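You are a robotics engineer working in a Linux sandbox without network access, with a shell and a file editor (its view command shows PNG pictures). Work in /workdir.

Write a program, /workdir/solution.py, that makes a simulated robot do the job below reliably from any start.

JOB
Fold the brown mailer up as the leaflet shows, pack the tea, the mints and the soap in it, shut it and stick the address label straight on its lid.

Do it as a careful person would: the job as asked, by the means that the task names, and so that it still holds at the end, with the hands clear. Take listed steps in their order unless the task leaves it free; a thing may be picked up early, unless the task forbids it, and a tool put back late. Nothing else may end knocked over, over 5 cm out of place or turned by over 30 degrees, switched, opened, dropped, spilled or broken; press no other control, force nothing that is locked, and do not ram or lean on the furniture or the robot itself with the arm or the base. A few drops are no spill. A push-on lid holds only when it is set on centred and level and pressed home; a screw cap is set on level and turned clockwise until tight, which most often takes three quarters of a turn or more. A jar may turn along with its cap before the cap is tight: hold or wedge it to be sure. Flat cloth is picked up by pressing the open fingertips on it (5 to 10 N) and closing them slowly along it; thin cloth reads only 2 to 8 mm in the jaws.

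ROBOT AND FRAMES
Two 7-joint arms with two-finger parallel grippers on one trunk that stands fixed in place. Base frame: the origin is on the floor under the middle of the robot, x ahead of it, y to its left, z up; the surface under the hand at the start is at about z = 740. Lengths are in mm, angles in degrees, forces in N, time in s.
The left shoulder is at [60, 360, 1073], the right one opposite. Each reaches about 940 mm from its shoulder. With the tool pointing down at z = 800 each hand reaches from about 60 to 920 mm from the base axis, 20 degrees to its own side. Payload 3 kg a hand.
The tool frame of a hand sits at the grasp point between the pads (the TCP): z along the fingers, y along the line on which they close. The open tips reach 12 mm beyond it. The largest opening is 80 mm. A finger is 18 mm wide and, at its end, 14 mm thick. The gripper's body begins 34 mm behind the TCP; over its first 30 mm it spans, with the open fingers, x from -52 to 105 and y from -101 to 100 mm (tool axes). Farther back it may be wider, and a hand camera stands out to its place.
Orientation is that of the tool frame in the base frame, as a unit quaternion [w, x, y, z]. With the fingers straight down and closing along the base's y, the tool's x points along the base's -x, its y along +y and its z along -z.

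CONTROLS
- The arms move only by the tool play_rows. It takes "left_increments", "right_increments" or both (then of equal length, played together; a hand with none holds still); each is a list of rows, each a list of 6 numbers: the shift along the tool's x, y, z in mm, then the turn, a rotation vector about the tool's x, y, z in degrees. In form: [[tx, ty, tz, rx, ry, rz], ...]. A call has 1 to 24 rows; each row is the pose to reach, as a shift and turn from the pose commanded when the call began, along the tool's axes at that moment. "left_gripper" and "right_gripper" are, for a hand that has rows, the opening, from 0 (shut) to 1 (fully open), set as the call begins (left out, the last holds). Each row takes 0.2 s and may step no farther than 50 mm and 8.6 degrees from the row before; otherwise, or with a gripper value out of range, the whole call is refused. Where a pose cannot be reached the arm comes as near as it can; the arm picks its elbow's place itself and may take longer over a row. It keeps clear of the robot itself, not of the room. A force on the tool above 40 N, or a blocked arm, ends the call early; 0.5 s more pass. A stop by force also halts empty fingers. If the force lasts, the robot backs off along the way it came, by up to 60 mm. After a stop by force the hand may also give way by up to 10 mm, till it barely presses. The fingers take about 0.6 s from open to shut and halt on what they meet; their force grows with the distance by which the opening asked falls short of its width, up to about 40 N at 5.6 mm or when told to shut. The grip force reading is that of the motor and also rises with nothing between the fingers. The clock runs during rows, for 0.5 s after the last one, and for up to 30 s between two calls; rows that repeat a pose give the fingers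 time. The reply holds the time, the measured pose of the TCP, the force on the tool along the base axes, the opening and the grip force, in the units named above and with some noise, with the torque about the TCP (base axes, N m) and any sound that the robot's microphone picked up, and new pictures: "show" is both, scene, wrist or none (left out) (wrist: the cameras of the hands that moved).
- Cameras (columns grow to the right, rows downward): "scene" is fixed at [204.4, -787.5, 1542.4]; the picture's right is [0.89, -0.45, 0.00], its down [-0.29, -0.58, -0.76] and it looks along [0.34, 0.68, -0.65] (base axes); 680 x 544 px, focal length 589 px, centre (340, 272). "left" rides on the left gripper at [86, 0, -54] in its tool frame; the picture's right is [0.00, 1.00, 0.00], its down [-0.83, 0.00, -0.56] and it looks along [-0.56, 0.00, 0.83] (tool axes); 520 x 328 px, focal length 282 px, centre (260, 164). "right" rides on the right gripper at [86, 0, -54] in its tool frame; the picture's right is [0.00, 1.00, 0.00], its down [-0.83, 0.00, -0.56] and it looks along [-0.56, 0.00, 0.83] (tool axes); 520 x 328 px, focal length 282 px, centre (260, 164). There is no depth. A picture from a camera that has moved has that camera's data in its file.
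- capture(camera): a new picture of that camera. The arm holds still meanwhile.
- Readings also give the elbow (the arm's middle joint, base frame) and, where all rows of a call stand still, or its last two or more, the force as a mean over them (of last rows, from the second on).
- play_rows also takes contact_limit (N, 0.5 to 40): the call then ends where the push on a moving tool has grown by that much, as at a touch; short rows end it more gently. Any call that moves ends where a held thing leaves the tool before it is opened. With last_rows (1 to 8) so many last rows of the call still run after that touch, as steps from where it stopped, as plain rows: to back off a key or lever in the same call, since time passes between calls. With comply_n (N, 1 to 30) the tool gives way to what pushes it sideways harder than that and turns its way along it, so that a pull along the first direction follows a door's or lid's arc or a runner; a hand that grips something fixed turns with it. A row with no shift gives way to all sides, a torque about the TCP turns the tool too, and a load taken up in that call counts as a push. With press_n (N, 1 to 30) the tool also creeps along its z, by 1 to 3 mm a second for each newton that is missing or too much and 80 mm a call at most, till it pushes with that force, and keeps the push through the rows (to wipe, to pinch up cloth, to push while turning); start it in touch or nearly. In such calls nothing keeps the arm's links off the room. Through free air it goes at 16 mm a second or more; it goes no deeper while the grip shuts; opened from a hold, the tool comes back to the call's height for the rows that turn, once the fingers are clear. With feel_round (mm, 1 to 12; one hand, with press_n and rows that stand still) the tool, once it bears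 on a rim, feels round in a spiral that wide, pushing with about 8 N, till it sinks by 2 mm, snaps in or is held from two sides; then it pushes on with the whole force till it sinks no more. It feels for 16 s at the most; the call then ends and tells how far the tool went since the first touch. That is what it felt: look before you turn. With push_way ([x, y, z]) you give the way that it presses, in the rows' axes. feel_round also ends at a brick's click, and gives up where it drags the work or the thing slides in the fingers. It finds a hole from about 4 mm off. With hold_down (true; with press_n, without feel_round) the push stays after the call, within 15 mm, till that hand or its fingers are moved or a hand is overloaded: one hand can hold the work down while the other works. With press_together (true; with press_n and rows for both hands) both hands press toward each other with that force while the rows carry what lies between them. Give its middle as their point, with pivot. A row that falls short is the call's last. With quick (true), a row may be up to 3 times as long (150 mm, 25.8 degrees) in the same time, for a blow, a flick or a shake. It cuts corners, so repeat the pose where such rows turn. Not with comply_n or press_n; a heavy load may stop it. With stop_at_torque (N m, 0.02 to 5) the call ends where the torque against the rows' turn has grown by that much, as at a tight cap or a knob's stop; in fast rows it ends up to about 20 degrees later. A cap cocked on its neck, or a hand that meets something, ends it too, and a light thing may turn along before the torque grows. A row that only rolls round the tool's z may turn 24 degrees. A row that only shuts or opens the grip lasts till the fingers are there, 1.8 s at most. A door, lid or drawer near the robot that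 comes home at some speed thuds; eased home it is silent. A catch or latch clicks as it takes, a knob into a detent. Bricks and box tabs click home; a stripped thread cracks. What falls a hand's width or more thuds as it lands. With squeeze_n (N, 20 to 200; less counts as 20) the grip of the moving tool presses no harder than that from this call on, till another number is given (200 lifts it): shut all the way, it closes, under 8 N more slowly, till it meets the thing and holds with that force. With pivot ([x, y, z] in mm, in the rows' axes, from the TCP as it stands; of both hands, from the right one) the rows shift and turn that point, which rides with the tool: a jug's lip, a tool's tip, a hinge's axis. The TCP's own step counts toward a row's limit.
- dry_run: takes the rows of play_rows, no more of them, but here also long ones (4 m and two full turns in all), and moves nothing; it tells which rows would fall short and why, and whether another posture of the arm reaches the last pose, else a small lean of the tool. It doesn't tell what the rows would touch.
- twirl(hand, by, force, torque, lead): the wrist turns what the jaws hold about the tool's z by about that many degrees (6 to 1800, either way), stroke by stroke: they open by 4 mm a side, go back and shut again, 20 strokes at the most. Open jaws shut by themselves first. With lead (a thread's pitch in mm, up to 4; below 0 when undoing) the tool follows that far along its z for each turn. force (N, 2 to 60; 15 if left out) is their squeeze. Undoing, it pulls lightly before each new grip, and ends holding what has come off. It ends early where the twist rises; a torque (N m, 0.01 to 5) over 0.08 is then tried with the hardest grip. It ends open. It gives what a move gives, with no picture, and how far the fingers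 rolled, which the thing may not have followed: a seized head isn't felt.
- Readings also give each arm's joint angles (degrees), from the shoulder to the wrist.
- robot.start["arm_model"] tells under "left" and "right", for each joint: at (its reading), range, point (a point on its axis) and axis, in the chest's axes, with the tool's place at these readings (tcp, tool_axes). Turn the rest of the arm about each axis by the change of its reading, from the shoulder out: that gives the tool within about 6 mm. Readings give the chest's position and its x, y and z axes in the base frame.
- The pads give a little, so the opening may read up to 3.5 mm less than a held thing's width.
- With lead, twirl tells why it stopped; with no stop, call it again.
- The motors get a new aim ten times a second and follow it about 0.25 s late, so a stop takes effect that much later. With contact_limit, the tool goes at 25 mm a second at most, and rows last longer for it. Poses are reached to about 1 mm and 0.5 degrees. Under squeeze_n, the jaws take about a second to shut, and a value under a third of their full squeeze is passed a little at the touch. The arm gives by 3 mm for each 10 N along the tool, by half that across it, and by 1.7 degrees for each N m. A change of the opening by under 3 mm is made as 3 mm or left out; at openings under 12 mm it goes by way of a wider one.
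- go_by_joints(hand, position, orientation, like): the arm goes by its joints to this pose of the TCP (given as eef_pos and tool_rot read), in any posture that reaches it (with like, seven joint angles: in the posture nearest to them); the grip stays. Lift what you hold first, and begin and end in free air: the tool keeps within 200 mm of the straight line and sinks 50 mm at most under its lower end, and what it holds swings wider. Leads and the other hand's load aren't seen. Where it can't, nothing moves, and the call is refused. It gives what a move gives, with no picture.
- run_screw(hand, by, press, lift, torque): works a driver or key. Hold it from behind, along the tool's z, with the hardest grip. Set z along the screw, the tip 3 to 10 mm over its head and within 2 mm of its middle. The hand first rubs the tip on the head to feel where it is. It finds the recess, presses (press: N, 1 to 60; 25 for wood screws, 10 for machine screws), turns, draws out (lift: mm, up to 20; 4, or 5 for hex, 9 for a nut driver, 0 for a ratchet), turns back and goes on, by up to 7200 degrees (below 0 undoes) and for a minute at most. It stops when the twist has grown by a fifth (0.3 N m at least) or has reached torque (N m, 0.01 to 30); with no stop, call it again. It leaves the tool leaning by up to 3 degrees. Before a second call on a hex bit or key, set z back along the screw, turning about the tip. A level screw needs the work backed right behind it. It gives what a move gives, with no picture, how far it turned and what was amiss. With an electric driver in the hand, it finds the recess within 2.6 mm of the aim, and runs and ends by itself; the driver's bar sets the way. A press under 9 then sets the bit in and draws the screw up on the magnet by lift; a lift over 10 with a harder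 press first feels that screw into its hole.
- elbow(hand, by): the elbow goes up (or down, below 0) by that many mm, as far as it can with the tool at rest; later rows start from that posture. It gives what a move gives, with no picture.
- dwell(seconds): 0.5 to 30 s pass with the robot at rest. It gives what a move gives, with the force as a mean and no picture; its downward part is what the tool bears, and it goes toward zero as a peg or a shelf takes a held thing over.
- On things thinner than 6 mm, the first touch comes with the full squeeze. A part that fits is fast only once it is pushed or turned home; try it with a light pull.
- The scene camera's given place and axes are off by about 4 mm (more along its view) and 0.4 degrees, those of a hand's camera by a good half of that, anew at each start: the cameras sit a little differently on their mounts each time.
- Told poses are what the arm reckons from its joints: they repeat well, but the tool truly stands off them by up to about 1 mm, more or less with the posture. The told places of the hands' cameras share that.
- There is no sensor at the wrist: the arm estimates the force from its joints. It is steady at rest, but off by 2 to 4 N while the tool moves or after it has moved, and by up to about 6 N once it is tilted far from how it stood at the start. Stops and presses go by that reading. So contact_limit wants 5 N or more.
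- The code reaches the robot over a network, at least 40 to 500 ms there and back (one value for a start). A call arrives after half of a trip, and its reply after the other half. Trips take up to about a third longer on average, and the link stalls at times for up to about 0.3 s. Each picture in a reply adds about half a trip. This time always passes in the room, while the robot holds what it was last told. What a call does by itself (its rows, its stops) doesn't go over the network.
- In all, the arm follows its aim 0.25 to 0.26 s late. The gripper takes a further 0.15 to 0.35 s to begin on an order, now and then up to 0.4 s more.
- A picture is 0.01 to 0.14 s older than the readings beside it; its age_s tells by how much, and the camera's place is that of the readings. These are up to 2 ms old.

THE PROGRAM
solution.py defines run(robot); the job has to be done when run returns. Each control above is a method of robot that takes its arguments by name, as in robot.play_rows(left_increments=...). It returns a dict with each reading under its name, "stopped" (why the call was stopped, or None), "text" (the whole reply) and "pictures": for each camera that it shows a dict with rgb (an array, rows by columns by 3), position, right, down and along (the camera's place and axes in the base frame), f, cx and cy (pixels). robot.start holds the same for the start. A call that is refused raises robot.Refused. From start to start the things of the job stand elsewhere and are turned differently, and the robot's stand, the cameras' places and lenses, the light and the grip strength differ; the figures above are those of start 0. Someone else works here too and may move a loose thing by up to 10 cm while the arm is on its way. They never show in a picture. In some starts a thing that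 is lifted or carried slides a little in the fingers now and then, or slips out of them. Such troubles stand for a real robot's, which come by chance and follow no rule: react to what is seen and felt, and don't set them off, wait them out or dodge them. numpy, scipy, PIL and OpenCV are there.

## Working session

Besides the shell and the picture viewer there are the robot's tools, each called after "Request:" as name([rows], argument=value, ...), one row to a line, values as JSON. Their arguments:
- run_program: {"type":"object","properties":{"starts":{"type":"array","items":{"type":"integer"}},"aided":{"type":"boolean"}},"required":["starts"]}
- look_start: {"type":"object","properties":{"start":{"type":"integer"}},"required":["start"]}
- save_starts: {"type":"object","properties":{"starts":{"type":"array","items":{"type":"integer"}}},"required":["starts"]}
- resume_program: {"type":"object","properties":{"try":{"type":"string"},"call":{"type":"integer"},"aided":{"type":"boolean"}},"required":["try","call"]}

Start 0 reads:
time: 0.0
left_eef_pos: [535.8, 234.4, 1004.6]
left_tool_rot: [0.0, 0.0, 1.0, 0.0]
left_wrist_force: [0.0, 0.0, 0.0]
left_torque: [0.0, 0.0, 0.0]
left_grip_width: 79.9
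left_grip_force: 0.0
left_joint angles: [9.4, -4.7, 5.3, 134.6, 0.6, 50.1, 14.3]
left_elbow: [113.8, 343.1, 1395.3]
right_eef_pos: [566.3, -250.2, 1065.6]
right_tool_rot: [0.0, 0.0, 1.0, -0.001]
right_wrist_force: [0.0, 0.0, 0.0]
right_torque: [0.0, 0.0, 0.0]
right_grip_width: 79.9
right_grip_force: 0.0
right_joint angles: [6.9, -4.7, 5.3, 124.9, 0.4, 59.7, 11.9]
right_elbow: [115.0, -346.0, 1395.0]
chest position: [-0.2, -0.1, 1073.2]
chest axes: [[1.0, -0.0002, 0.0], [0.0002, 1.0, 0.0], [0.0, 0.0, 1.0]]
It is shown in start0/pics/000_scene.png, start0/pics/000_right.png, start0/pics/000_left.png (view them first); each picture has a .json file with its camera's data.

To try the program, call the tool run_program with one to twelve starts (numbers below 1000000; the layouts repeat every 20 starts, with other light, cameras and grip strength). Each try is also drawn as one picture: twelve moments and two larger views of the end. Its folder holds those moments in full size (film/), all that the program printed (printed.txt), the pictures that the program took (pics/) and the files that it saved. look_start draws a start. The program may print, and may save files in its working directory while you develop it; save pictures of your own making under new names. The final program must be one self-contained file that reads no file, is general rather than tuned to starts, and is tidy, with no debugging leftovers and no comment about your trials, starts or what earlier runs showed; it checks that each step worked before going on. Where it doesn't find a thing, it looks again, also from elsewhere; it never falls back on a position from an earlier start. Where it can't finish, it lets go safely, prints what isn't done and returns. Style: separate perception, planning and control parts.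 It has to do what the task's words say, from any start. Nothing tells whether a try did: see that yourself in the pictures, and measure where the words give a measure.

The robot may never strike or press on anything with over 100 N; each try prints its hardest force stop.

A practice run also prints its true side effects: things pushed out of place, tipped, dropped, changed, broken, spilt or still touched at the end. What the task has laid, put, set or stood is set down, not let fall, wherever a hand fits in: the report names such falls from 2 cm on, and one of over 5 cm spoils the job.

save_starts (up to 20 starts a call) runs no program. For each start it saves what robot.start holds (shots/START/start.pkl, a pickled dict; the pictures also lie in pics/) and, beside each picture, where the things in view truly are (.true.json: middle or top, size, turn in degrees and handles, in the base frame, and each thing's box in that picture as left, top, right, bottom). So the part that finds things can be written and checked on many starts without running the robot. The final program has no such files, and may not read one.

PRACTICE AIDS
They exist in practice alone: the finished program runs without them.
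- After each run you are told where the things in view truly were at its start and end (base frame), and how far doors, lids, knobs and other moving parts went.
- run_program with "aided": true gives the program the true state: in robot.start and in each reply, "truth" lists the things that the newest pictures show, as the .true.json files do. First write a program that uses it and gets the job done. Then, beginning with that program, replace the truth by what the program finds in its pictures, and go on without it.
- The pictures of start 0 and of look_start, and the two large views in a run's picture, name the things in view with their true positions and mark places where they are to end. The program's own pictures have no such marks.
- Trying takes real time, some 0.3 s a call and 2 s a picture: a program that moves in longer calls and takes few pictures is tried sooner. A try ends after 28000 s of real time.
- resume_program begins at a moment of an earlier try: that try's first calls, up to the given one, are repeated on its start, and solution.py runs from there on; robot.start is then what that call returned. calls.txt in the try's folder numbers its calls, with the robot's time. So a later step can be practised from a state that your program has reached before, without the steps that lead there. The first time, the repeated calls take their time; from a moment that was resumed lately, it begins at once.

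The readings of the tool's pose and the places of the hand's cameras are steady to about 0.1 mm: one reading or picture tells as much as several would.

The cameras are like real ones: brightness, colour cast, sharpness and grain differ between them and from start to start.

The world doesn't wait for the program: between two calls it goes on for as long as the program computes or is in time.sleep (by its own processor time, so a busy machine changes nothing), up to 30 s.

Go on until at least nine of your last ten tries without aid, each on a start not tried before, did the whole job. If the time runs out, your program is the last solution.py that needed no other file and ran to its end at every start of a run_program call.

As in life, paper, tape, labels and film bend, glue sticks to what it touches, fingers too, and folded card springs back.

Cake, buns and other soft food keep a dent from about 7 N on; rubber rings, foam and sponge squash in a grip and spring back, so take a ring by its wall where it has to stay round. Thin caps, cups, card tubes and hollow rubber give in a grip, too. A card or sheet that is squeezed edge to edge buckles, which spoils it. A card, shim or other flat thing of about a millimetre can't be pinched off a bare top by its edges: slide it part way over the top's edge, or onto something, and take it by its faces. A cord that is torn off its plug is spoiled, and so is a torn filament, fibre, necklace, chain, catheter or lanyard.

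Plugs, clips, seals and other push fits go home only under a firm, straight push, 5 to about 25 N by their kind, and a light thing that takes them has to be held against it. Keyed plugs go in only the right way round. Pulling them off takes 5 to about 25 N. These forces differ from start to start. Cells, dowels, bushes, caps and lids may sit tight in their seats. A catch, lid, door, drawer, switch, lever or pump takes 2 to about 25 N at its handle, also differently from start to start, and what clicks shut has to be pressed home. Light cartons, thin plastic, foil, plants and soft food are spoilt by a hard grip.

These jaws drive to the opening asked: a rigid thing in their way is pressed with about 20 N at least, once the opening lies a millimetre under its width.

```bash
cd /workdir && ls -laR . | head -60 && cat start0/pics/*.json; nproc; free -g; python3 -c "import sys; print(sys.version)"; pip list 2>/dev/null
```

```text
.:
total 16
drwxr-xr-x  4 agent agent 4096 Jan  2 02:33 .
drwxr-xr-x 22 root  root  4096 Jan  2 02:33 ..
drwxr-xr-x  2 agent agent 4096 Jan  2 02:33 pics
drwxr-xr-x  3 agent agent 4096 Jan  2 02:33 start0

./pics:
total 8
drwxr-xr-x 2 agent agent 4096 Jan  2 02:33 .
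drwxr-xr-x 4 agent agent 4096 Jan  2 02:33 ..

./start0:
total 12
drwxr-xr-x 3 agent agent 4096 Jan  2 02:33 .
drwxr-xr-x 4 agent agent 4096 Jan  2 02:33 ..
drwxr-xr-x 2 agent agent 4096 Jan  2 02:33 pics

./start0/pics:
total 996
drwxr-xr-x 2 agent agent   4096 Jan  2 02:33 .
drwxr-xr-x 3 agent agent   4096 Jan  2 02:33 ..
-rw-r--r-- 1 agent agent    194 Jan  1  1970 000_left.json
-rw-r--r-- 1 agent agent 203993 Jan  1  1970 000_left.png
-rw-r--r-- 1 agent agent    193 Jan  1  1970 000_right.json
-rw-r--r-- 1 agent agent 270029 Jan  1  1970 000_right.png
-rw-r--r-- 1 agent agent    196 Jan  1  1970 000_scene.json
-rw-r--r-- 1 agent agent 520718 Jan  1  1970 000_scene.png
{"position": [449.7, 235.2, 1058.3], "right": [-0.0009, 1.0, 0.0028], "down": [0.8256, -0.0008, 0.5642], "along": [0.5642, 0.0028, -0.8256], "f": 282.2, "cx": 260.0, "cy": 164.0, "age_s": 0.041}{"position": [480.3, -250.4, 1120.1], "right": [-0.0017, 1.0, 0.0016], "down": [0.8255, 0.0005, 0.5644], "along": [0.5644, 0.0023, -0.8255], "f": 282.2, "cx": 260.0, "cy": 164.0, "age_s": 0.04}{"position": [204.4, -787.5, 1542.4], "right": [0.8934, -0.4492, 0.0], "down": [-0.2939, -0.5844, -0.7564], "along": [0.3398, 0.6757, -0.6542], "f": 589.1, "cx": 340.0, "cy": 272.0, "age_s": 0.11}2
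               total        used        free      shared  buff/cache   available
Mem:               3           0           3           0           0           3
Swap:              0           0           0
3.13.15 (main, Aug  5 2026, 12:25:43) [GCC 15.3.0]
```

View /workdir/start0/pics/000_scene.png

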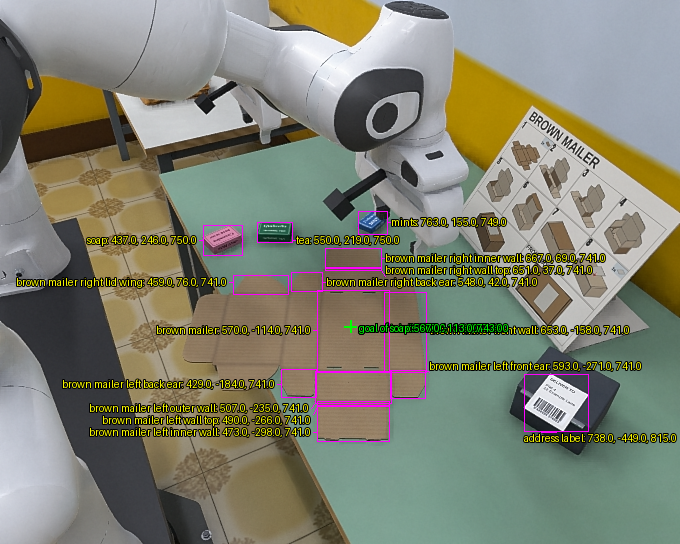

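View /workdir/start0/pics/000_right.png

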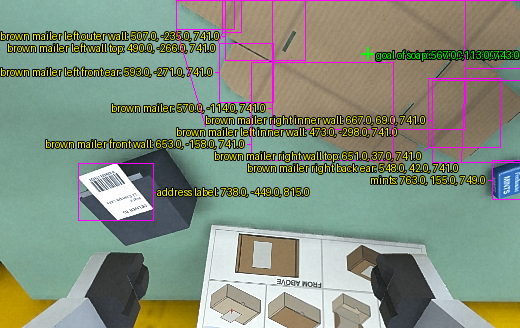

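View /workdir/start0/pics/000_left.png

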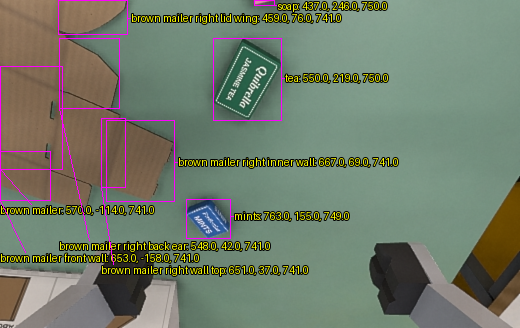

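Request:
save_starts(starts=[0,1,2,3,4,5,6,7,8,9,10,11,12,13,14,15,16,17,18,19])

```text
shots/0: start.pkl, pics/000_scene.true.json, pics/000_right.true.json, pics/000_left.true.json
shots/1: start.pkl, pics/000_scene.true.json, pics/000_right.true.json, pics/000_left.true.json
shots/2: start.pkl, pics/000_scene.true.json, pics/000_right.true.json, pics/000_left.true.json
shots/3: start.pkl, pics/000_scene.true.json, pics/000_right.true.json, pics/000_left.true.json
shots/4: start.pkl, pics/000_scene.true.json, pics/000_right.true.json, pics/000_left.true.json
shots/5: start.pkl, pics/000_scene.true.json, pics/000_right.true.json, pics/000_left.true.json
shots/6: start.pkl, pics/000_scene.true.json, pics/000_right.true.json, pics/000_left.true.json
shots/7: start.pkl, pics/000_scene.true.json, pics/000_right.true.json, pics/000_left.true.json
shots/8: start.pkl, pics/000_scene.true.json, pics/000_right.true.json, pics/000_left.true.json
shots/9: start.pkl, pics/000_scene.true.json, pics/000_right.true.json, pics/000_left.true.json
shots/10: start.pkl, pics/000_scene.true.json, pics/000_right.true.json, pics/000_left.true.json
shots/11: start.pkl, pics/000_scene.true.json, pics/000_right.true.json, pics/000_left.true.json
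shots/12: start.pkl, pics/000_scene.true.json, pics/000_right.true.json, pics/000_left.true.json
shots/13: start.pkl, pics/000_scene.true.json, pics/000_right.true.json, pics/000_left.true.json
shots/14: start.pkl, pics/000_scene.true.json, pics/000_right.true.json, pics/000_left.true.json
shots/15: start.pkl, pics/000_scene.true.json, pics/000_right.true.json, pics/000_left.true.json
shots/16: start.pkl, pics/000_scene.true.json, pics/000_right.true.json, pics/000_left.true.json
shots/17: start.pkl, pics/000_scene.true.json, pics/000_right.true.json, pics/000_left.true.json
shots/18: start.pkl, pics/000_scene.true.json, pics/000_right.true.json, pics/000_left.true.json
shots/19: start.pkl, pics/000_scene.true.json, pics/000_right.true.json, pics/000_left.true.json
```

```bash
cd /workdir && ls -R shots | head -40; python3 -c "
import numpy, scipy, PIL, cv2; print(numpy.__version__, scipy.__version__, PIL.__version__, cv2.__version__)
import importlib
for m in ['matplotlib','mujoco','torch','sklearn','skimage','numba']:
    try:
        importlib.import_module(m); print(m,'ok')
    except Exception as e: print(m,'no')
"
```

```text
shots:
0
1
10
11
12
13
14
15
16
17
18
19
2
3
4
5
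6
7
8
9

shots/0:
pics
start.pkl

shots/0/pics:
000_left.json
000_left.png
000_left.true.json
000_right.json
000_right.png
000_right.true.json
000_scene.json
000_scene.png
000_scene.true.json

shots/1:
pics
start.pkl
2.3.5 1.16.1 12.3.0 4.12.0
matplotlib no
mujoco ok
torch no
sklearn no
skimage no
numba no
```

```bash
cd /workdir && python3 -c "
import json
for c in ['scene']:
    d=json.load(open(f'shots/0/pics/000_{c}.true.json'))
    if isinstance(d,dict): d=d.items()
    for t in d: print(t)
import pickle
s=pickle.load(open('shots/0/start.pkl','rb'))
for k,v in s.items():
    if k!='pictures': print(k,':',v)
"
```

```text
('time_s', 0.0)
('things', [{'name': 'brown mailer', 'centre': [570.0, -114.0, 741.0], 'size': [206.0, 123.0, 3.0], 'yaw': 62.0, 'tilt': 0, 'foot_top_z': [740.0, 743.0], 'box': [317, 290, 389, 372]}, {'name': 'tea', 'centre': [550.0, 219.0, 750.0], 'size': [72.0, 46.0, 21.0], 'yaw': -29.0, 'tilt': 0, 'foot_top_z': [740.0, 761.0], 'box': [257, 222, 292, 242]}, {'name': 'brown mailer inside', 'top': [567.0, -113.0, 743.0], 'size': [162.0, 96.0], 'yaw': 62.0}, {'name': 'mints', 'centre': [763.0, 155.0, 749.0], 'size': [62.0, 42.0, 18.0], 'yaw': 26.0, 'tilt': 0, 'foot_top_z': [740.0, 758.0], 'box': [358, 211, 387, 234]}, {'name': 'soap', 'centre': [437.0, 246.0, 750.0], 'size': [70.0, 48.0, 21.0], 'yaw': -169.0, 'tilt': 0, 'foot_top_z': [740.0, 761.0], 'box': [203, 225, 242, 255]}, {'name': 'address label', 'centre': [738.0, -449.0, 815.0], 'size': [62.0, 85.0, 0.0], 'yaw': -69.0, 'tilt': 0, 'foot_top_z': [814.0, 816.0], 'box': [524, 374, 588, 431]}, {'name': 'brown mailer right lid wing', 'centre': [459.0, 76.0, 741.0], 'handles': [[459.0, 103.0, 741.0]], 'moves': 'turns', 'axis': [0.88, -0.47, 0.0], 'pivot': [450.0, 53.0, 741.0], 'now': 0.0, 'shut_open':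 [90.0, 0.0], 'box': [233, 275, 288, 294]}, {'name': 'brown mailer left front ear', 'centre': [593.0, -271.0, 741.0], 'handles': [[579.0, -288.0, 741.0]], 'moves': 'turns', 'axis': [-0.88, 0.47, 0.0], 'pivot': [607.0, -247.0, 741.0], 'now': -0.0, 'shut_open': [90.0, 0.0], 'box': [390, 370, 425, 398]}, {'name': 'brown mailer right back ear', 'centre': [548.0, 42.0, 741.0], 'handles': [[562.0, 59.0, 741.0]], 'moves': 'turns', 'axis': [0.88, -0.47, 0.0], 'pivot': [533.0, 18.0, 741.0], 'now': 0.0, 'shut_open': [90.0, 0.0], 'box': [291, 272, 322, 291]}, {'name': 'brown mailer left outer wall', 'centre': [507.0, -235.0, 741.0], 'moves': 'turns', 'axis': [-0.88, 0.47, 0.0], 'pivot': [522.0, -206.0, 741.0], 'now': 0.0, 'shut_open': [90.0, 0.0], 'box': [315, 371, 391, 403]}, {'name': 'brown mailer left wall top', 'centre': [490.0, -266.0, 741.0], 'moves': 'turns', 'axis': [-0.88, 0.47, 0.0], 'pivot': [491.0, -263.0, 741.0], 'now': 0.0, 'shut_open': [90.0, 0.0], 'box': [317, 401, 389, 406]}, {'name': 'brown mailer right inner wall', 'centre': [667.0, 69.0, 741.0], 'handles': [[679.0, 90.0, 741.0]], 'moves': 'turns', 'axis': [0.88, -0.47, 0.0], 'pivot': [652.0, 40.0, 741.0], 'now': 0.0, 'shut_open': [90.0, 0.0], 'box': [325, 248, 381, 268]}, {'name': 'brown mailer left inner wall', 'centre': [473.0, -298.0, 741.0], 'handles': [[462.0, -319.0, 741.0]], 'moves': 'turns', 'axis': [-0.88, 0.47, 0.0], 'pivot': [488.0, -269.0, 741.0], 'now': 0.0, 'shut_open': [90.0, 0.0], 'box': [317, 405, 389, 441]}, {'name': 'brown mailer front wall', 'centre': [653.0, -158.0, 741.0], 'moves': 'turns', 'axis': [-0.47, -0.88, 0.0], 'pivot': [625.0, -143.0, 741.0], 'now': 0.0, 'shut_open': [90.0, 0.0], 'box': [384, 292, 426, 372]}, {'name': 'brown mailer right wall top', 'centre': [651.0, 37.0, 741.0], 'moves':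 'turns', 'axis': [0.88, -0.47, 0.0], 'pivot': [649.0, 34.0, 741.0], 'now': 0.0, 'shut_open': [90.0, 0.0], 'box': [325, 267, 381, 270]}, {'name': 'brown mailer left back ear', 'centre': [429.0, -184.0, 741.0], 'handles': [[422.0, -205.0, 741.0]], 'moves': 'turns', 'axis': [-0.88, 0.47, 0.0], 'pivot': [440.0, -158.0, 741.0], 'now': 0.0, 'shut_open': [90.0, 0.0], 'box': [281, 369, 316, 397]}])
stopped : None
text : time: 0.0
left_eef_pos: [535.8, 234.4, 1004.6]
left_tool_rot: [0.0, 0.0, 1.0, 0.0]
left_wrist_force: [0.0, 0.0, 0.0]
left_torque: [0.0, 0.0, 0.0]
left_grip_width: 79.9
left_grip_force: 0.0
left_joint angles: [9.4, -4.7, 5.3, 134.6, 0.6, 50.1, 14.3]
left_elbow: [113.8, 343.1, 1395.3]
right_eef_pos: [566.3, -250.2, 1065.6]
right_tool_rot: [0.0, 0.0, 1.0, -0.001]
right_wrist_force: [0.0, 0.0, 0.0]
right_torque: [0.0, 0.0, 0.0]
right_grip_width: 79.9
right_grip_force: 0.0
right_joint angles: [6.9, -4.7, 5.3, 124.9, 0.4, 59.7, 11.9]
right_elbow: [115.0, -346.0, 1395.0]
chest position: [-0.2, -0.1, 1073.2]
chest axes: [[1.0, -0.0002, 0.0], [0.0002, 1.0, 0.0], [0.0, 0.0, 1.0]]
time : 0.0
left_eef_pos : [535.8, 234.4, 1004.6]
left_tool_rot : [0.0, 0.0, 1.0, 0.0]
left_wrist_force : [0.0, 0.0, 0.0]
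left_torque : [0.0, 0.0, 0.0]
left_grip_width : 79.9
left_grip_force : 0.0
left_joint angles : [9.4, -4.7, 5.3, 134.6, 0.6, 50.1, 14.3]
left_elbow : [113.8, 343.1, 1395.3]
right_eef_pos : [566.3, -250.2, 1065.6]
right_tool_rot : [0.0, 0.0, 1.0, -0.001]
right_wrist_force : [0.0, 0.0, 0.0]
right_torque : [0.0, 0.0, 0.0]
right_grip_width : 79.9
right_grip_force : 0.0
right_joint angles : [6.9, -4.7, 5.3, 124.9, 0.4, 59.7, 11.9]
right_elbow : [115.0, -346.0, 1395.0]
chest position : [-0.2, -0.1, 1073.2]
chest axes : [[1.0, -0.0002, 0.0], [0.0002, 1.0, 0.0], [0.0, 0.0, 1.0]]
arm_model : {'left': {'at': [9.41, -4.7, 5.32, 134.61, 0.57, 50.07, 14.34], 'range': [[-164.0, 164.0], [-99.0, 99.0], [-164.0, 164.0], [6.0, 174.0], [-164.0, 164.0], [-33.0, 179.0], [-209.0, 119.0]], 'point': [[60.0, 360.0, 0.0], [60.0, 360.0, 0.0], [34.4, 364.2, 314.9], [113.9, 343.3, 321.7], [450.3, 256.4, 138.5], [450.3, 256.4, 138.5], [535.6, 234.6, 31.5]], 'axis': [[0.0, 0.0, -1.0], [0.1634, 0.9866, 0.0], [0.0809, -0.0134, -0.9966], [0.2539, 0.9672, 0.0076], [-0.7429, 0.19, 0.6418], [0.2477, 0.9688, 0.0], [-0.0001, 0.0, 1.0]], 'slides': [False, False, False, False, False, False, False], 'tcp': [535.6, 234.6, -68.5], 'tool_axes': [[-1.0, 0.0001, -0.0001], [0.0001, 1.0, 0.0], [0.0001, 0.0, -1.0]]}, 'right': {'at': [6.89, -4.67, 5.25, 124.89, 0.43, 59.74, 11.86], 'range': [[-164.0, 164.0], [-99.0, 99.0], [-164.0, 164.0], [6.0, 174.0], [-164.0, 164.0], [-33.0, 179.0], [-209.0, 119.0]], 'point': [[60.0, -360.0, 0.0], [60.0, -360.0, 0.0], [34.5, -363.1, 315.0], [114.9, -345.8, 321.6], [480.0, -268.2, 199.5], [480.0, -268.2, 199.5], [566.2, -250.2, 92.6]], 'axis': [[0.0, 0.0, 1.0], [-0.12, 0.9928, 0.0], [-0.0808, -0.0098, 0.9967], [-0.2101, 0.9777, -0.0074], [0.8454, 0.1778, -0.5036], [-0.2064, 0.9785, -0.001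], [0.0006, -0.0009, -1.0]], 'slides': [False, False, False, False, False, False, False], 'tcp': [566.2, -250.3, -7.4], 'tool_axes': [[-1.0, -0.0009, -0.0006], [-0.0009, 1.0, -0.0009], [0.0006, -0.0009, -1.0]]}}
```

```bash
cd /workdir && mkdir -p tmp && python3 -c "
from PIL import Image
for g in range(0,20,6):
    W=Image.new('RGB',(680*3,544*2))
    for i in range(6):
        if g+i>=20: break
        W.paste(Image.open(f'shots/{g+i}/pics/000_scene.png'),((i%3)*680,(i//3)*544))
    W.save(f'tmp/sc{g}.png')
"
```

```text
(no output)
```

View /workdir/tmp/sc0.png

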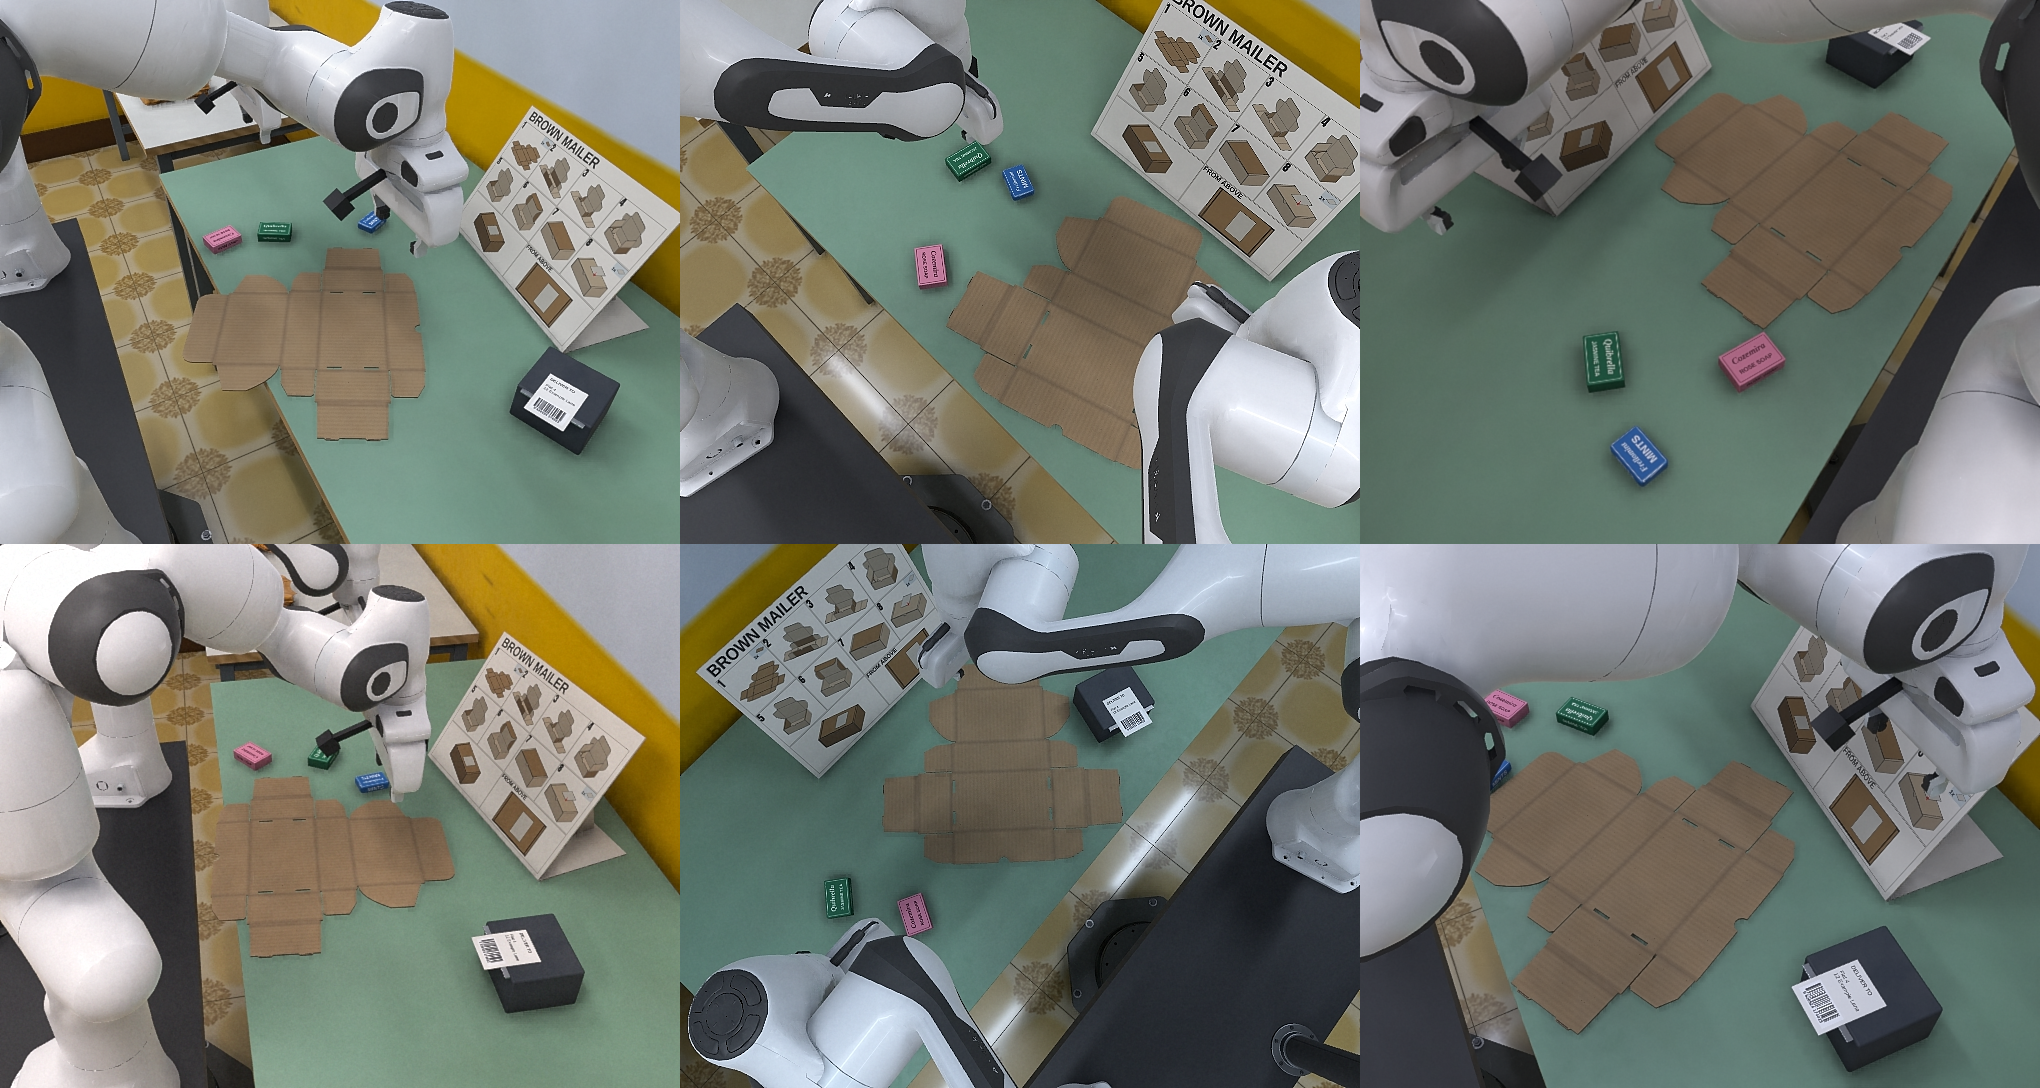

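View /workdir/tmp/sc6.png

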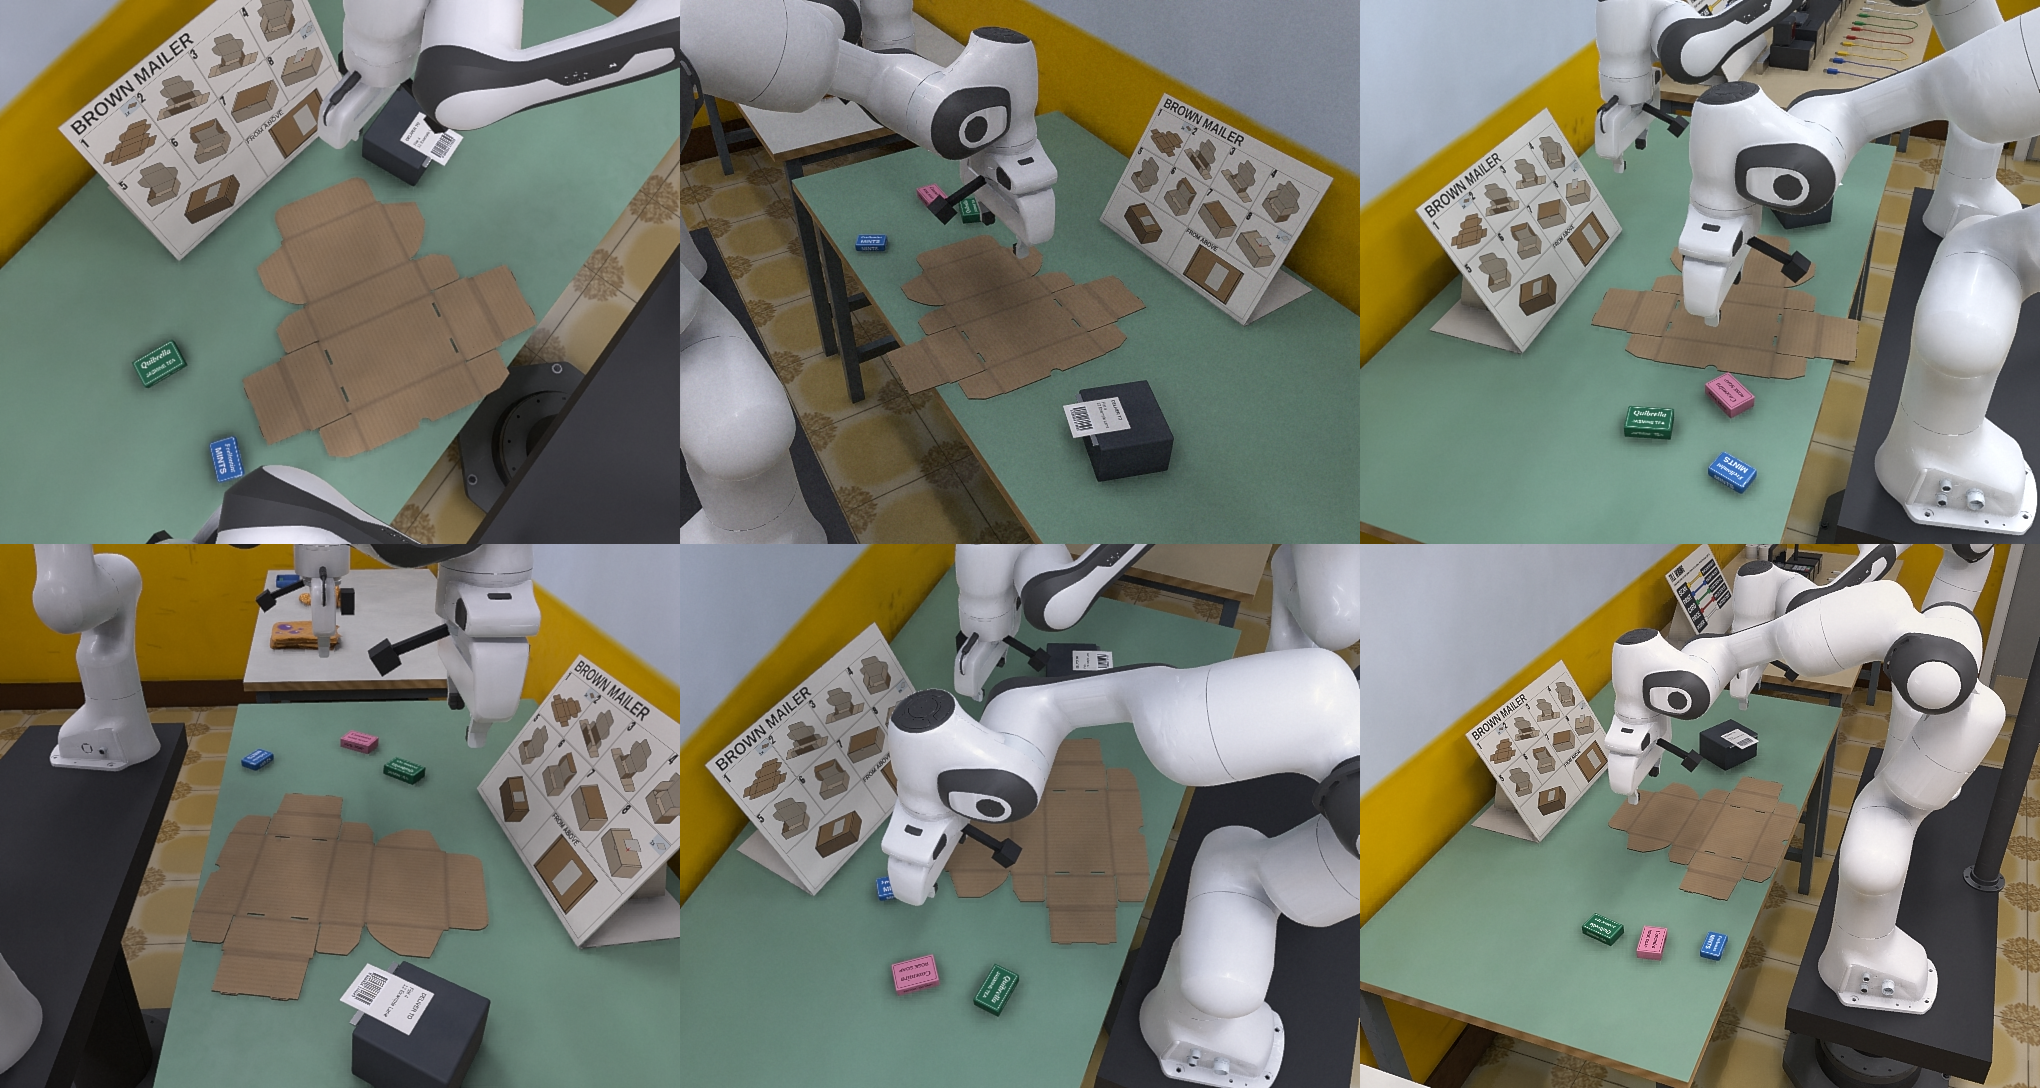

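View /workdir/tmp/sc12.png

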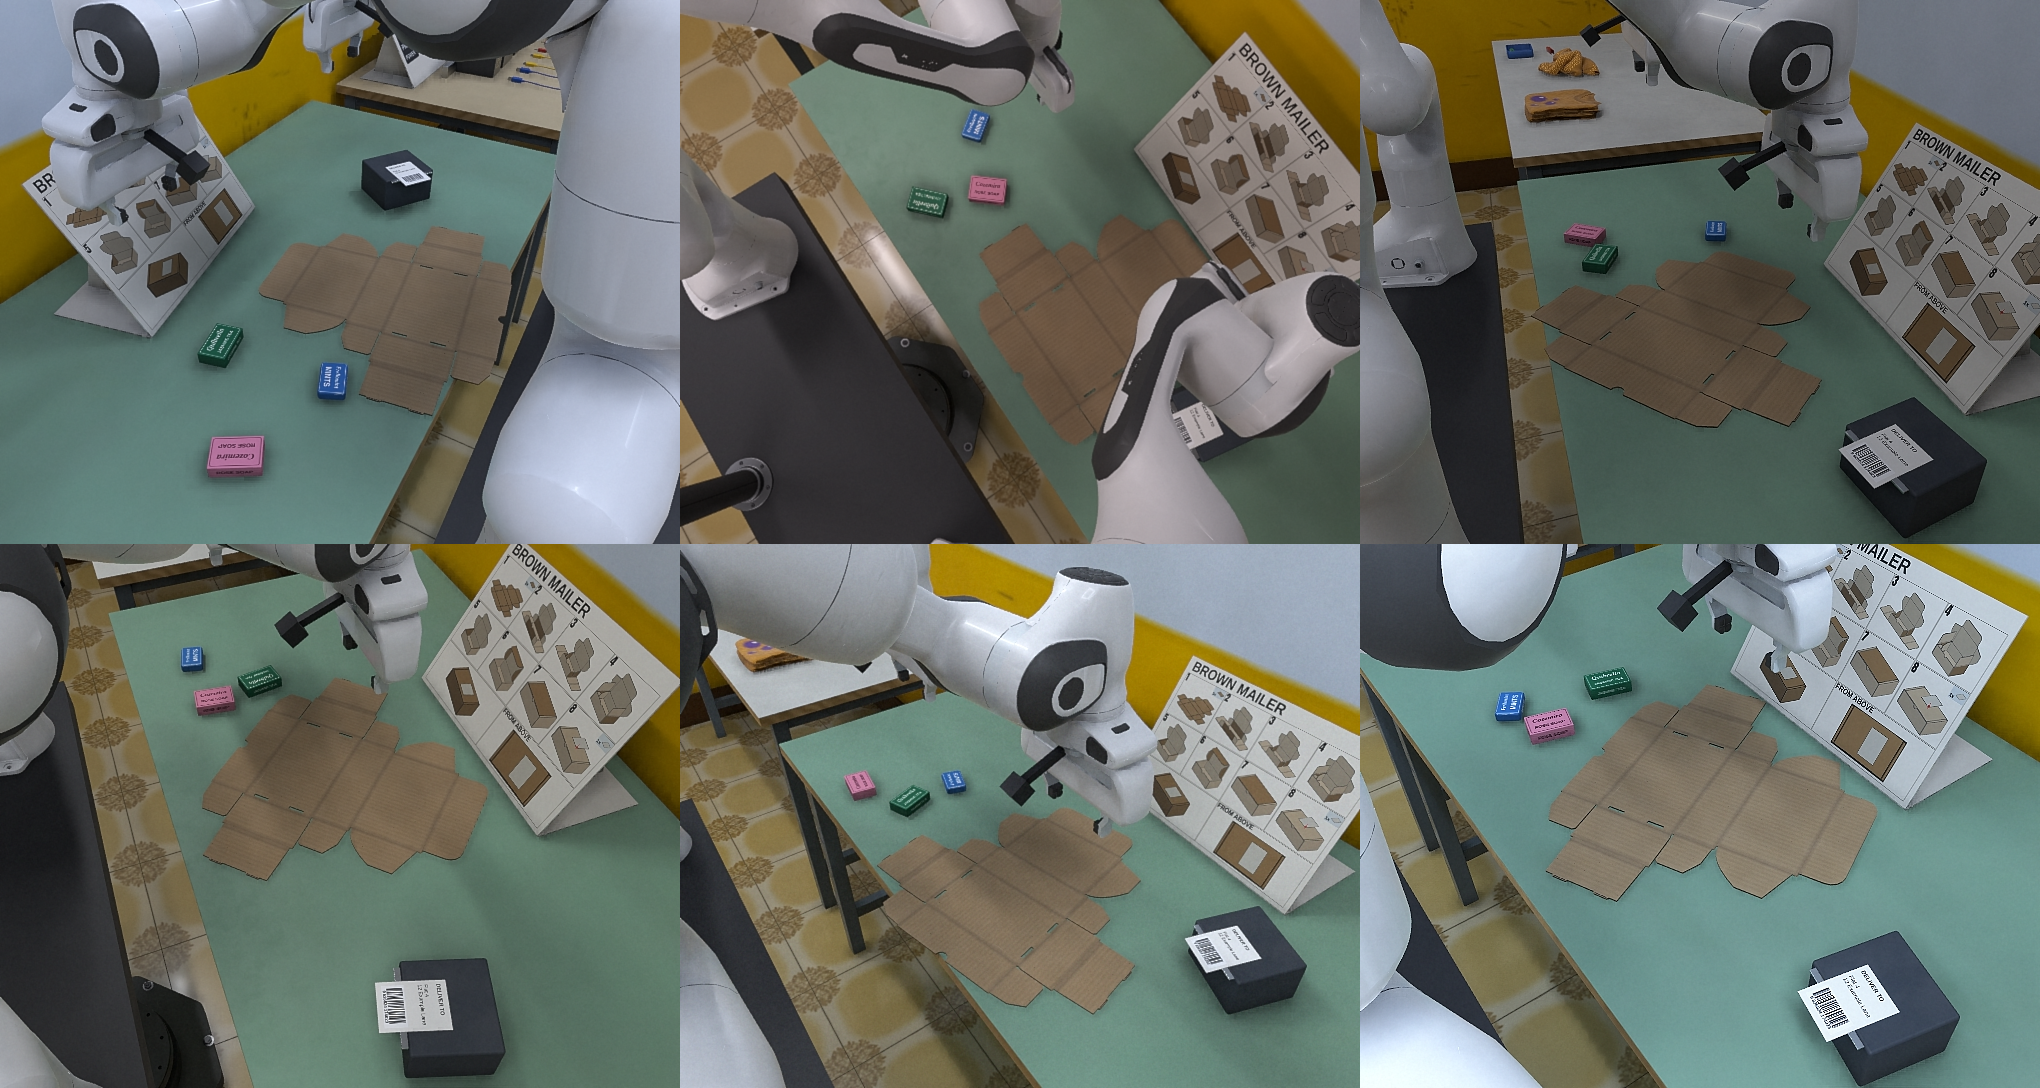

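```bash
cd /workdir && cat > tmp/truth.py <<'E'
import json,pickle,numpy as np
def truth(s):
    T={}
    for c in ['scene','left','right']:
        for t in json.load(open(f'/workdir/shots/{s}/pics/000_{c}.true.json'))['things']:
            T[t['name']]=t
    return T
if __name__=='__main__':
  names=set()
  for s in range(20):
    T=truth(s); names|=set(T)
    st=pickle.load(open(f'/workdir/shots/{s}/start.pkl','rb'))
    m=T['brown mailer']
    fw=T.get('brown mailer front wall')
    ang=None
    if fw: d=np.array(fw['centre'])-m['centre']; ang=round(np.degrees(np.arctan2(d[1],d[0])))
    print(s,'M',m['centre'],m['size'],m['yaw'],'frontdir',ang,'chest',st['chest position'],np.round(st['pictures']['scene']['position']))
    print('     ',*[(n[:5],T[n]['centre'],T[n]['size'],T[n]['yaw']) for n in ['tea','mints','soap','address label'] if n in T])
  print(names)
E
python3 tmp/truth.py
```

```text
0 M [570.0, -114.0, 741.0] [206.0, 123.0, 3.0] 62.0 frontdir -28 chest [-0.2, -0.1, 1073.2] [ 204. -788. 1542.]
      ('tea', [550.0, 219.0, 750.0], [72.0, 46.0, 21.0], -29.0) ('mints', [763.0, 155.0, 749.0], [62.0, 42.0, 18.0], 26.0) ('soap', [437.0, 246.0, 750.0], [70.0, 48.0, 21.0], -169.0) ('addre', [738.0, -449.0, 815.0], [62.0, 85.0, 0.0], -69.0)
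1 M [504.0, -2.0, 741.0] [206.0, 123.0, 3.0] -73.0 frontdir None chest [-0.1, -0.2, 1072.8] [ 260.  -83. 1725.]
      ('tea', [626.0, 408.0, 750.0], [72.0, 46.0, 21.0], 169.0) ('mints', [659.0, 310.0, 749.0], [62.0, 42.0, 18.0], 65.0) ('soap', [435.0, 302.0, 750.0], [70.0, 48.0, 21.0], -126.0) ('addre', [648.0, -230.0, 815.0], [62.0, 85.0, 0.0], -85.0)
2 M [358.0, -54.0, 741.0] [206.0, 123.0, 3.0] -98.0 frontdir None chest [-0.0, -0.0, 1072.8] [ 132.  644. 1541.]
      ('tea', [476.0, 350.0, 750.0], [72.0, 46.0, 21.0], 134.0) ('mints', [364.0, 424.0, 749.0], [62.0, 42.0, 18.0], -14.0) ('soap', [320.0, 245.0, 750.0], [70.0, 48.0, 21.0], -113.0) ('addre', [428.0, -394.0, 815.0], [62.0, 85.0, 0.0], -99.0)
3 M [328.0, 75.0, 741.0] [206.0, 123.0, 3.0] -96.0 frontdir None chest [-0.0, 0.2, 1072.8] [ 232. -948. 1653.]
      ('tea', [454.0, 366.0, 750.0], [72.0, 46.0, 21.0], 59.0) ('mints', [534.0, 253.0, 749.0], [62.0, 42.0, 18.0], -172.0) ('soap', [303.0, 391.0, 750.0], [70.0, 48.0, 21.0], 126.0) ('addre', [615.0, -275.0, 815.0], [62.0, 85.0, 0.0], -91.0)
4 M [549.0, -10.0, 741.0] [206.0, 123.0, 3.0] -137.0 frontdir None chest [0.1, -0.1, 1072.9] [ 331.  174. 1802.]
      ('tea', [660.0, 342.0, 750.0], [72.0, 46.0, 21.0], -41.0) ('mints', [424.0, 374.0, 749.0], [62.0, 42.0, 18.0], 11.0) ('soap', [526.0, 270.0, 750.0], [70.0, 48.0, 21.0], -29.0) ('addre', [464.0, -291.0, 815.0], [62.0, 85.0, 0.0], -110.0)
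5 M [470.0, -62.0, 741.0] [206.0, 123.0, 3.0] 27.0 frontdir -63 chest [0.1, 0.1, 1072.9] [ 250. -616. 1580.]
      ('tea', [479.0, 287.0, 750.0], [72.0, 46.0, 21.0], 126.0) ('mints', [306.0, 231.0, 749.0], [62.0, 42.0, 18.0], 35.0) ('soap', [368.0, 364.0, 750.0], [70.0, 48.0, 21.0], -58.0) ('addre', [556.0, -341.0, 815.0], [62.0, 85.0, 0.0], -93.0)
6 M [440.0, 175.0, 741.0] [206.0, 123.0, 3.0] -117.0 frontdir None chest [0.0, 0.0, 1072.8] [ 390.  355. 1789.]
      ('tea', [715.0, 427.0, 750.0], [72.0, 46.0, 21.0], -110.0) ('mints', [533.0, 468.0, 749.0], [62.0, 42.0, 18.0], 145.0) ('soap', [406.0, 450.0, 750.0], [70.0, 48.0, 21.0], 148.0) ('addre', [603.0, -135.0, 815.0], [62.0, 85.0, 0.0], -84.0)
7 M [577.0, -140.0, 741.0] [206.0, 123.0, 3.0] -2.0 frontdir -92 chest [0.1, 0.0, 1073.1] [   48. -1009.  1644.]
      ('tea', [679.0, 250.0, 750.0], [72.0, 46.0, 21.0], 70.0) ('mints', [443.0, 245.0, 749.0], [62.0, 42.0, 18.0], -30.0) ('soap', [630.0, 344.0, 750.0], [70.0, 48.0, 21.0], -92.0) ('addre', [530.0, -432.0, 815.0], [62.0, 85.0, 0.0], -109.0)
8 M [438.0, 134.0, 741.0] [206.0, 123.0, 3.0] -173.0 frontdir 97 chest [0.2, -0.1, 1073.0] [ 138. 1128. 1612.]
      ('tea', [473.0, 412.0, 750.0], [72.0, 46.0, 21.0], -166.0) ('mints', [323.0, 460.0, 749.0], [62.0, 42.0, 18.0], -17.0) ('soap', [373.0, 314.0, 750.0], [70.0, 48.0, 21.0], -35.0)
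9 M [424.0, -83.0, 741.0] [206.0, 123.0, 3.0] -100.0 frontdir None chest [0.1, 0.1, 1072.8] [ 464. -816. 1351.]
      ('tea', [649.0, 225.0, 750.0], [72.0, 46.0, 21.0], 138.0) ('mints', [349.0, 289.0, 749.0], [62.0, 42.0, 18.0], -126.0) ('soap', [568.0, 356.0, 750.0], [70.0, 48.0, 21.0], -34.0) ('addre', [539.0, -387.0, 815.0], [62.0, 85.0, 0.0], -125.0)
10 M [345.0, 65.0, 741.0] [206.0, 123.0, 3.0] -68.0 frontdir None chest [0.1, -0.0, 1073.0] [ 124.  892. 1891.]
      ('tea', [357.0, 426.0, 750.0], [72.0, 46.0, 21.0], 84.0) ('mints', [606.0, 312.0, 749.0], [62.0, 42.0, 18.0], -145.0) ('soap', [491.0, 452.0, 750.0], [70.0, 48.0, 21.0], 38.0) ('addre', [453.0, -325.0, 815.0], [62.0, 85.0, 0.0], -69.0)
11 M [407.0, 16.0, 741.0] [206.0, 123.0, 3.0] -90.0 frontdir 179 chest [0.0, 0.1, 1073.2] [  21. 1395. 1831.]
      ('tea', [563.0, 431.0, 750.0], [72.0, 46.0, 21.0], -11.0) ('mints', [336.0, 398.0, 749.0], [62.0, 42.0, 18.0], 92.0) ('soap', [454.0, 432.0, 750.0], [70.0, 48.0, 21.0], 101.0) ('addre', [492.0, -289.0, 815.0], [62.0, 85.0, 0.0], -120.0)
12 M [325.0, -59.0, 741.0] [206.0, 123.0, 3.0] -81.0 frontdir None chest [0.1, -0.1, 1073.0] [ 104.  682. 1412.]
      ('tea', [580.0, 210.0, 750.0], [72.0, 46.0, 21.0], -77.0) ('mints', [387.0, 187.0, 749.0], [62.0, 42.0, 18.0], 115.0) ('soap', [434.0, 363.0, 750.0], [70.0, 48.0, 21.0], 31.0) ('addre', [503.0, -346.0, 815.0], [62.0, 85.0, 0.0], -124.0)
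13 M [463.0, -119.0, 741.0] [206.0, 123.0, 3.0] -90.0 frontdir None chest [-0.1, 0.0, 1073.1] [ 330. -139. 1783.]
      ('tea', [382.0, 261.0, 750.0], [72.0, 46.0, 21.0], 133.0) ('mints', [550.0, 344.0, 749.0], [62.0, 42.0, 18.0], 37.0) ('soap', [492.0, 215.0, 750.0], [70.0, 48.0, 21.0], -41.0) ('addre', [533.0, -353.0, 815.0], [62.0, 85.0, 0.0], -101.0)
14 M [410.0, -25.0, 741.0] [206.0, 123.0, 3.0] -49.0 frontdir -139 chest [0.2, -0.0, 1073.1] [ 220. -815. 1382.]
      ('tea', [355.0, 259.0, 750.0], [72.0, 46.0, 21.0], 60.0) ('mints', [601.0, 302.0, 749.0], [62.0, 42.0, 18.0], 69.0) ('soap', [342.0, 359.0, 750.0], [70.0, 48.0, 21.0], -35.0) ('addre', [574.0, -381.0, 815.0], [62.0, 85.0, 0.0], -80.0)
15 M [521.0, 103.0, 741.0] [206.0, 123.0, 3.0] -137.0 frontdir 133 chest [-0.1, -0.0, 1073.0] [ 276. -646. 1549.]
      ('tea', [514.0, 340.0, 750.0], [72.0, 46.0, 21.0], -171.0) ('mints', [410.0, 459.0, 749.0], [62.0, 42.0, 18.0], 76.0) ('soap', [419.0, 317.0, 750.0], [70.0, 48.0, 21.0], -8.0) ('addre', [482.0, -384.0, 815.0], [62.0, 85.0, 0.0], -110.0)
16 M [500.0, -135.0, 741.0] [206.0, 123.0, 3.0] -76.0 frontdir None chest [0.0, 0.1, 1073.1] [ 129. -722. 1501.]
      ('tea', [522.0, 210.0, 750.0], [72.0, 46.0, 21.0], 21.0) ('mints', [629.0, 216.0, 749.0], [62.0, 42.0, 18.0], 72.0) ('soap', [462.0, 319.0, 750.0], [70.0, 48.0, 21.0], 81.0) ('addre', [687.0, -439.0, 815.0], [62.0, 85.0, 0.0], -110.0)
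17 M [558.0, 52.0, 741.0] [206.0, 123.0, 3.0] -154.0 frontdir 117 chest [-0.0, 0.1, 1073.2] [ 102. -651. 1498.]
      ('tea', [604.0, 303.0, 750.0], [72.0, 46.0, 21.0], -15.0) ('mints', [441.0, 345.0, 749.0], [62.0, 42.0, 18.0], 57.0) ('soap', [467.0, 258.0, 750.0], [70.0, 48.0, 21.0], -15.0) ('addre', [467.0, -412.0, 815.0], [62.0, 85.0, 0.0], -104.0)
18 M [569.0, 179.0, 741.0] [206.0, 123.0, 3.0] -163.0 frontdir 107 chest [-0.0, -0.1, 1073.1] [   61. -1255.  1725.]
      ('tea', [631.0, 428.0, 750.0], [72.0, 46.0, 21.0], -28.0) ('mints', [520.0, 531.0, 749.0], [62.0, 42.0, 18.0], -14.0) ('soap', [524.0, 423.0, 750.0], [70.0, 48.0, 21.0], -47.0) ('addre', [652.0, -265.0, 815.0], [62.0, 85.0, 0.0], -81.0)
19 M [535.0, -46.0, 741.0] [206.0, 123.0, 3.0] -116.0 frontdir None chest [-0.0, -0.1, 1073.0] [-707. 1332. 2137.]
      ('tea', [669.0, 298.0, 750.0], [72.0, 46.0, 21.0], -90.0) ('mints', [578.0, 339.0, 749.0], [62.0, 42.0, 18.0], -113.0) ('soap', [476.0, 239.0, 750.0], [70.0, 48.0, 21.0], 70.0) ('addre', [499.0, -409.0, 815.0], [62.0, 85.0, 0.0], -92.0)
{'brown mailer', 'brown mailer right lid wing', 'brown mailer right front ear', 'leaflet', 'brown mailer tuck flap', 'brown mailer left wall top', 'tea', 'brown mailer left front ear', 'label feeder', 'mints', 'address label', 'brown mailer right inner wall', 'brown mailer inside', 'brown mailer left inner wall', 'brown mailer left lid wing', 'soap', 'brown mailer left back ear', 'brown mailer left outer wall', 'brown mailer front wall', 'brown mailer right wall top', 'brown mailer lid', 'brown mailer right back ear', 'brown mailer right outer wall', 'brown mailer back wall'}
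```

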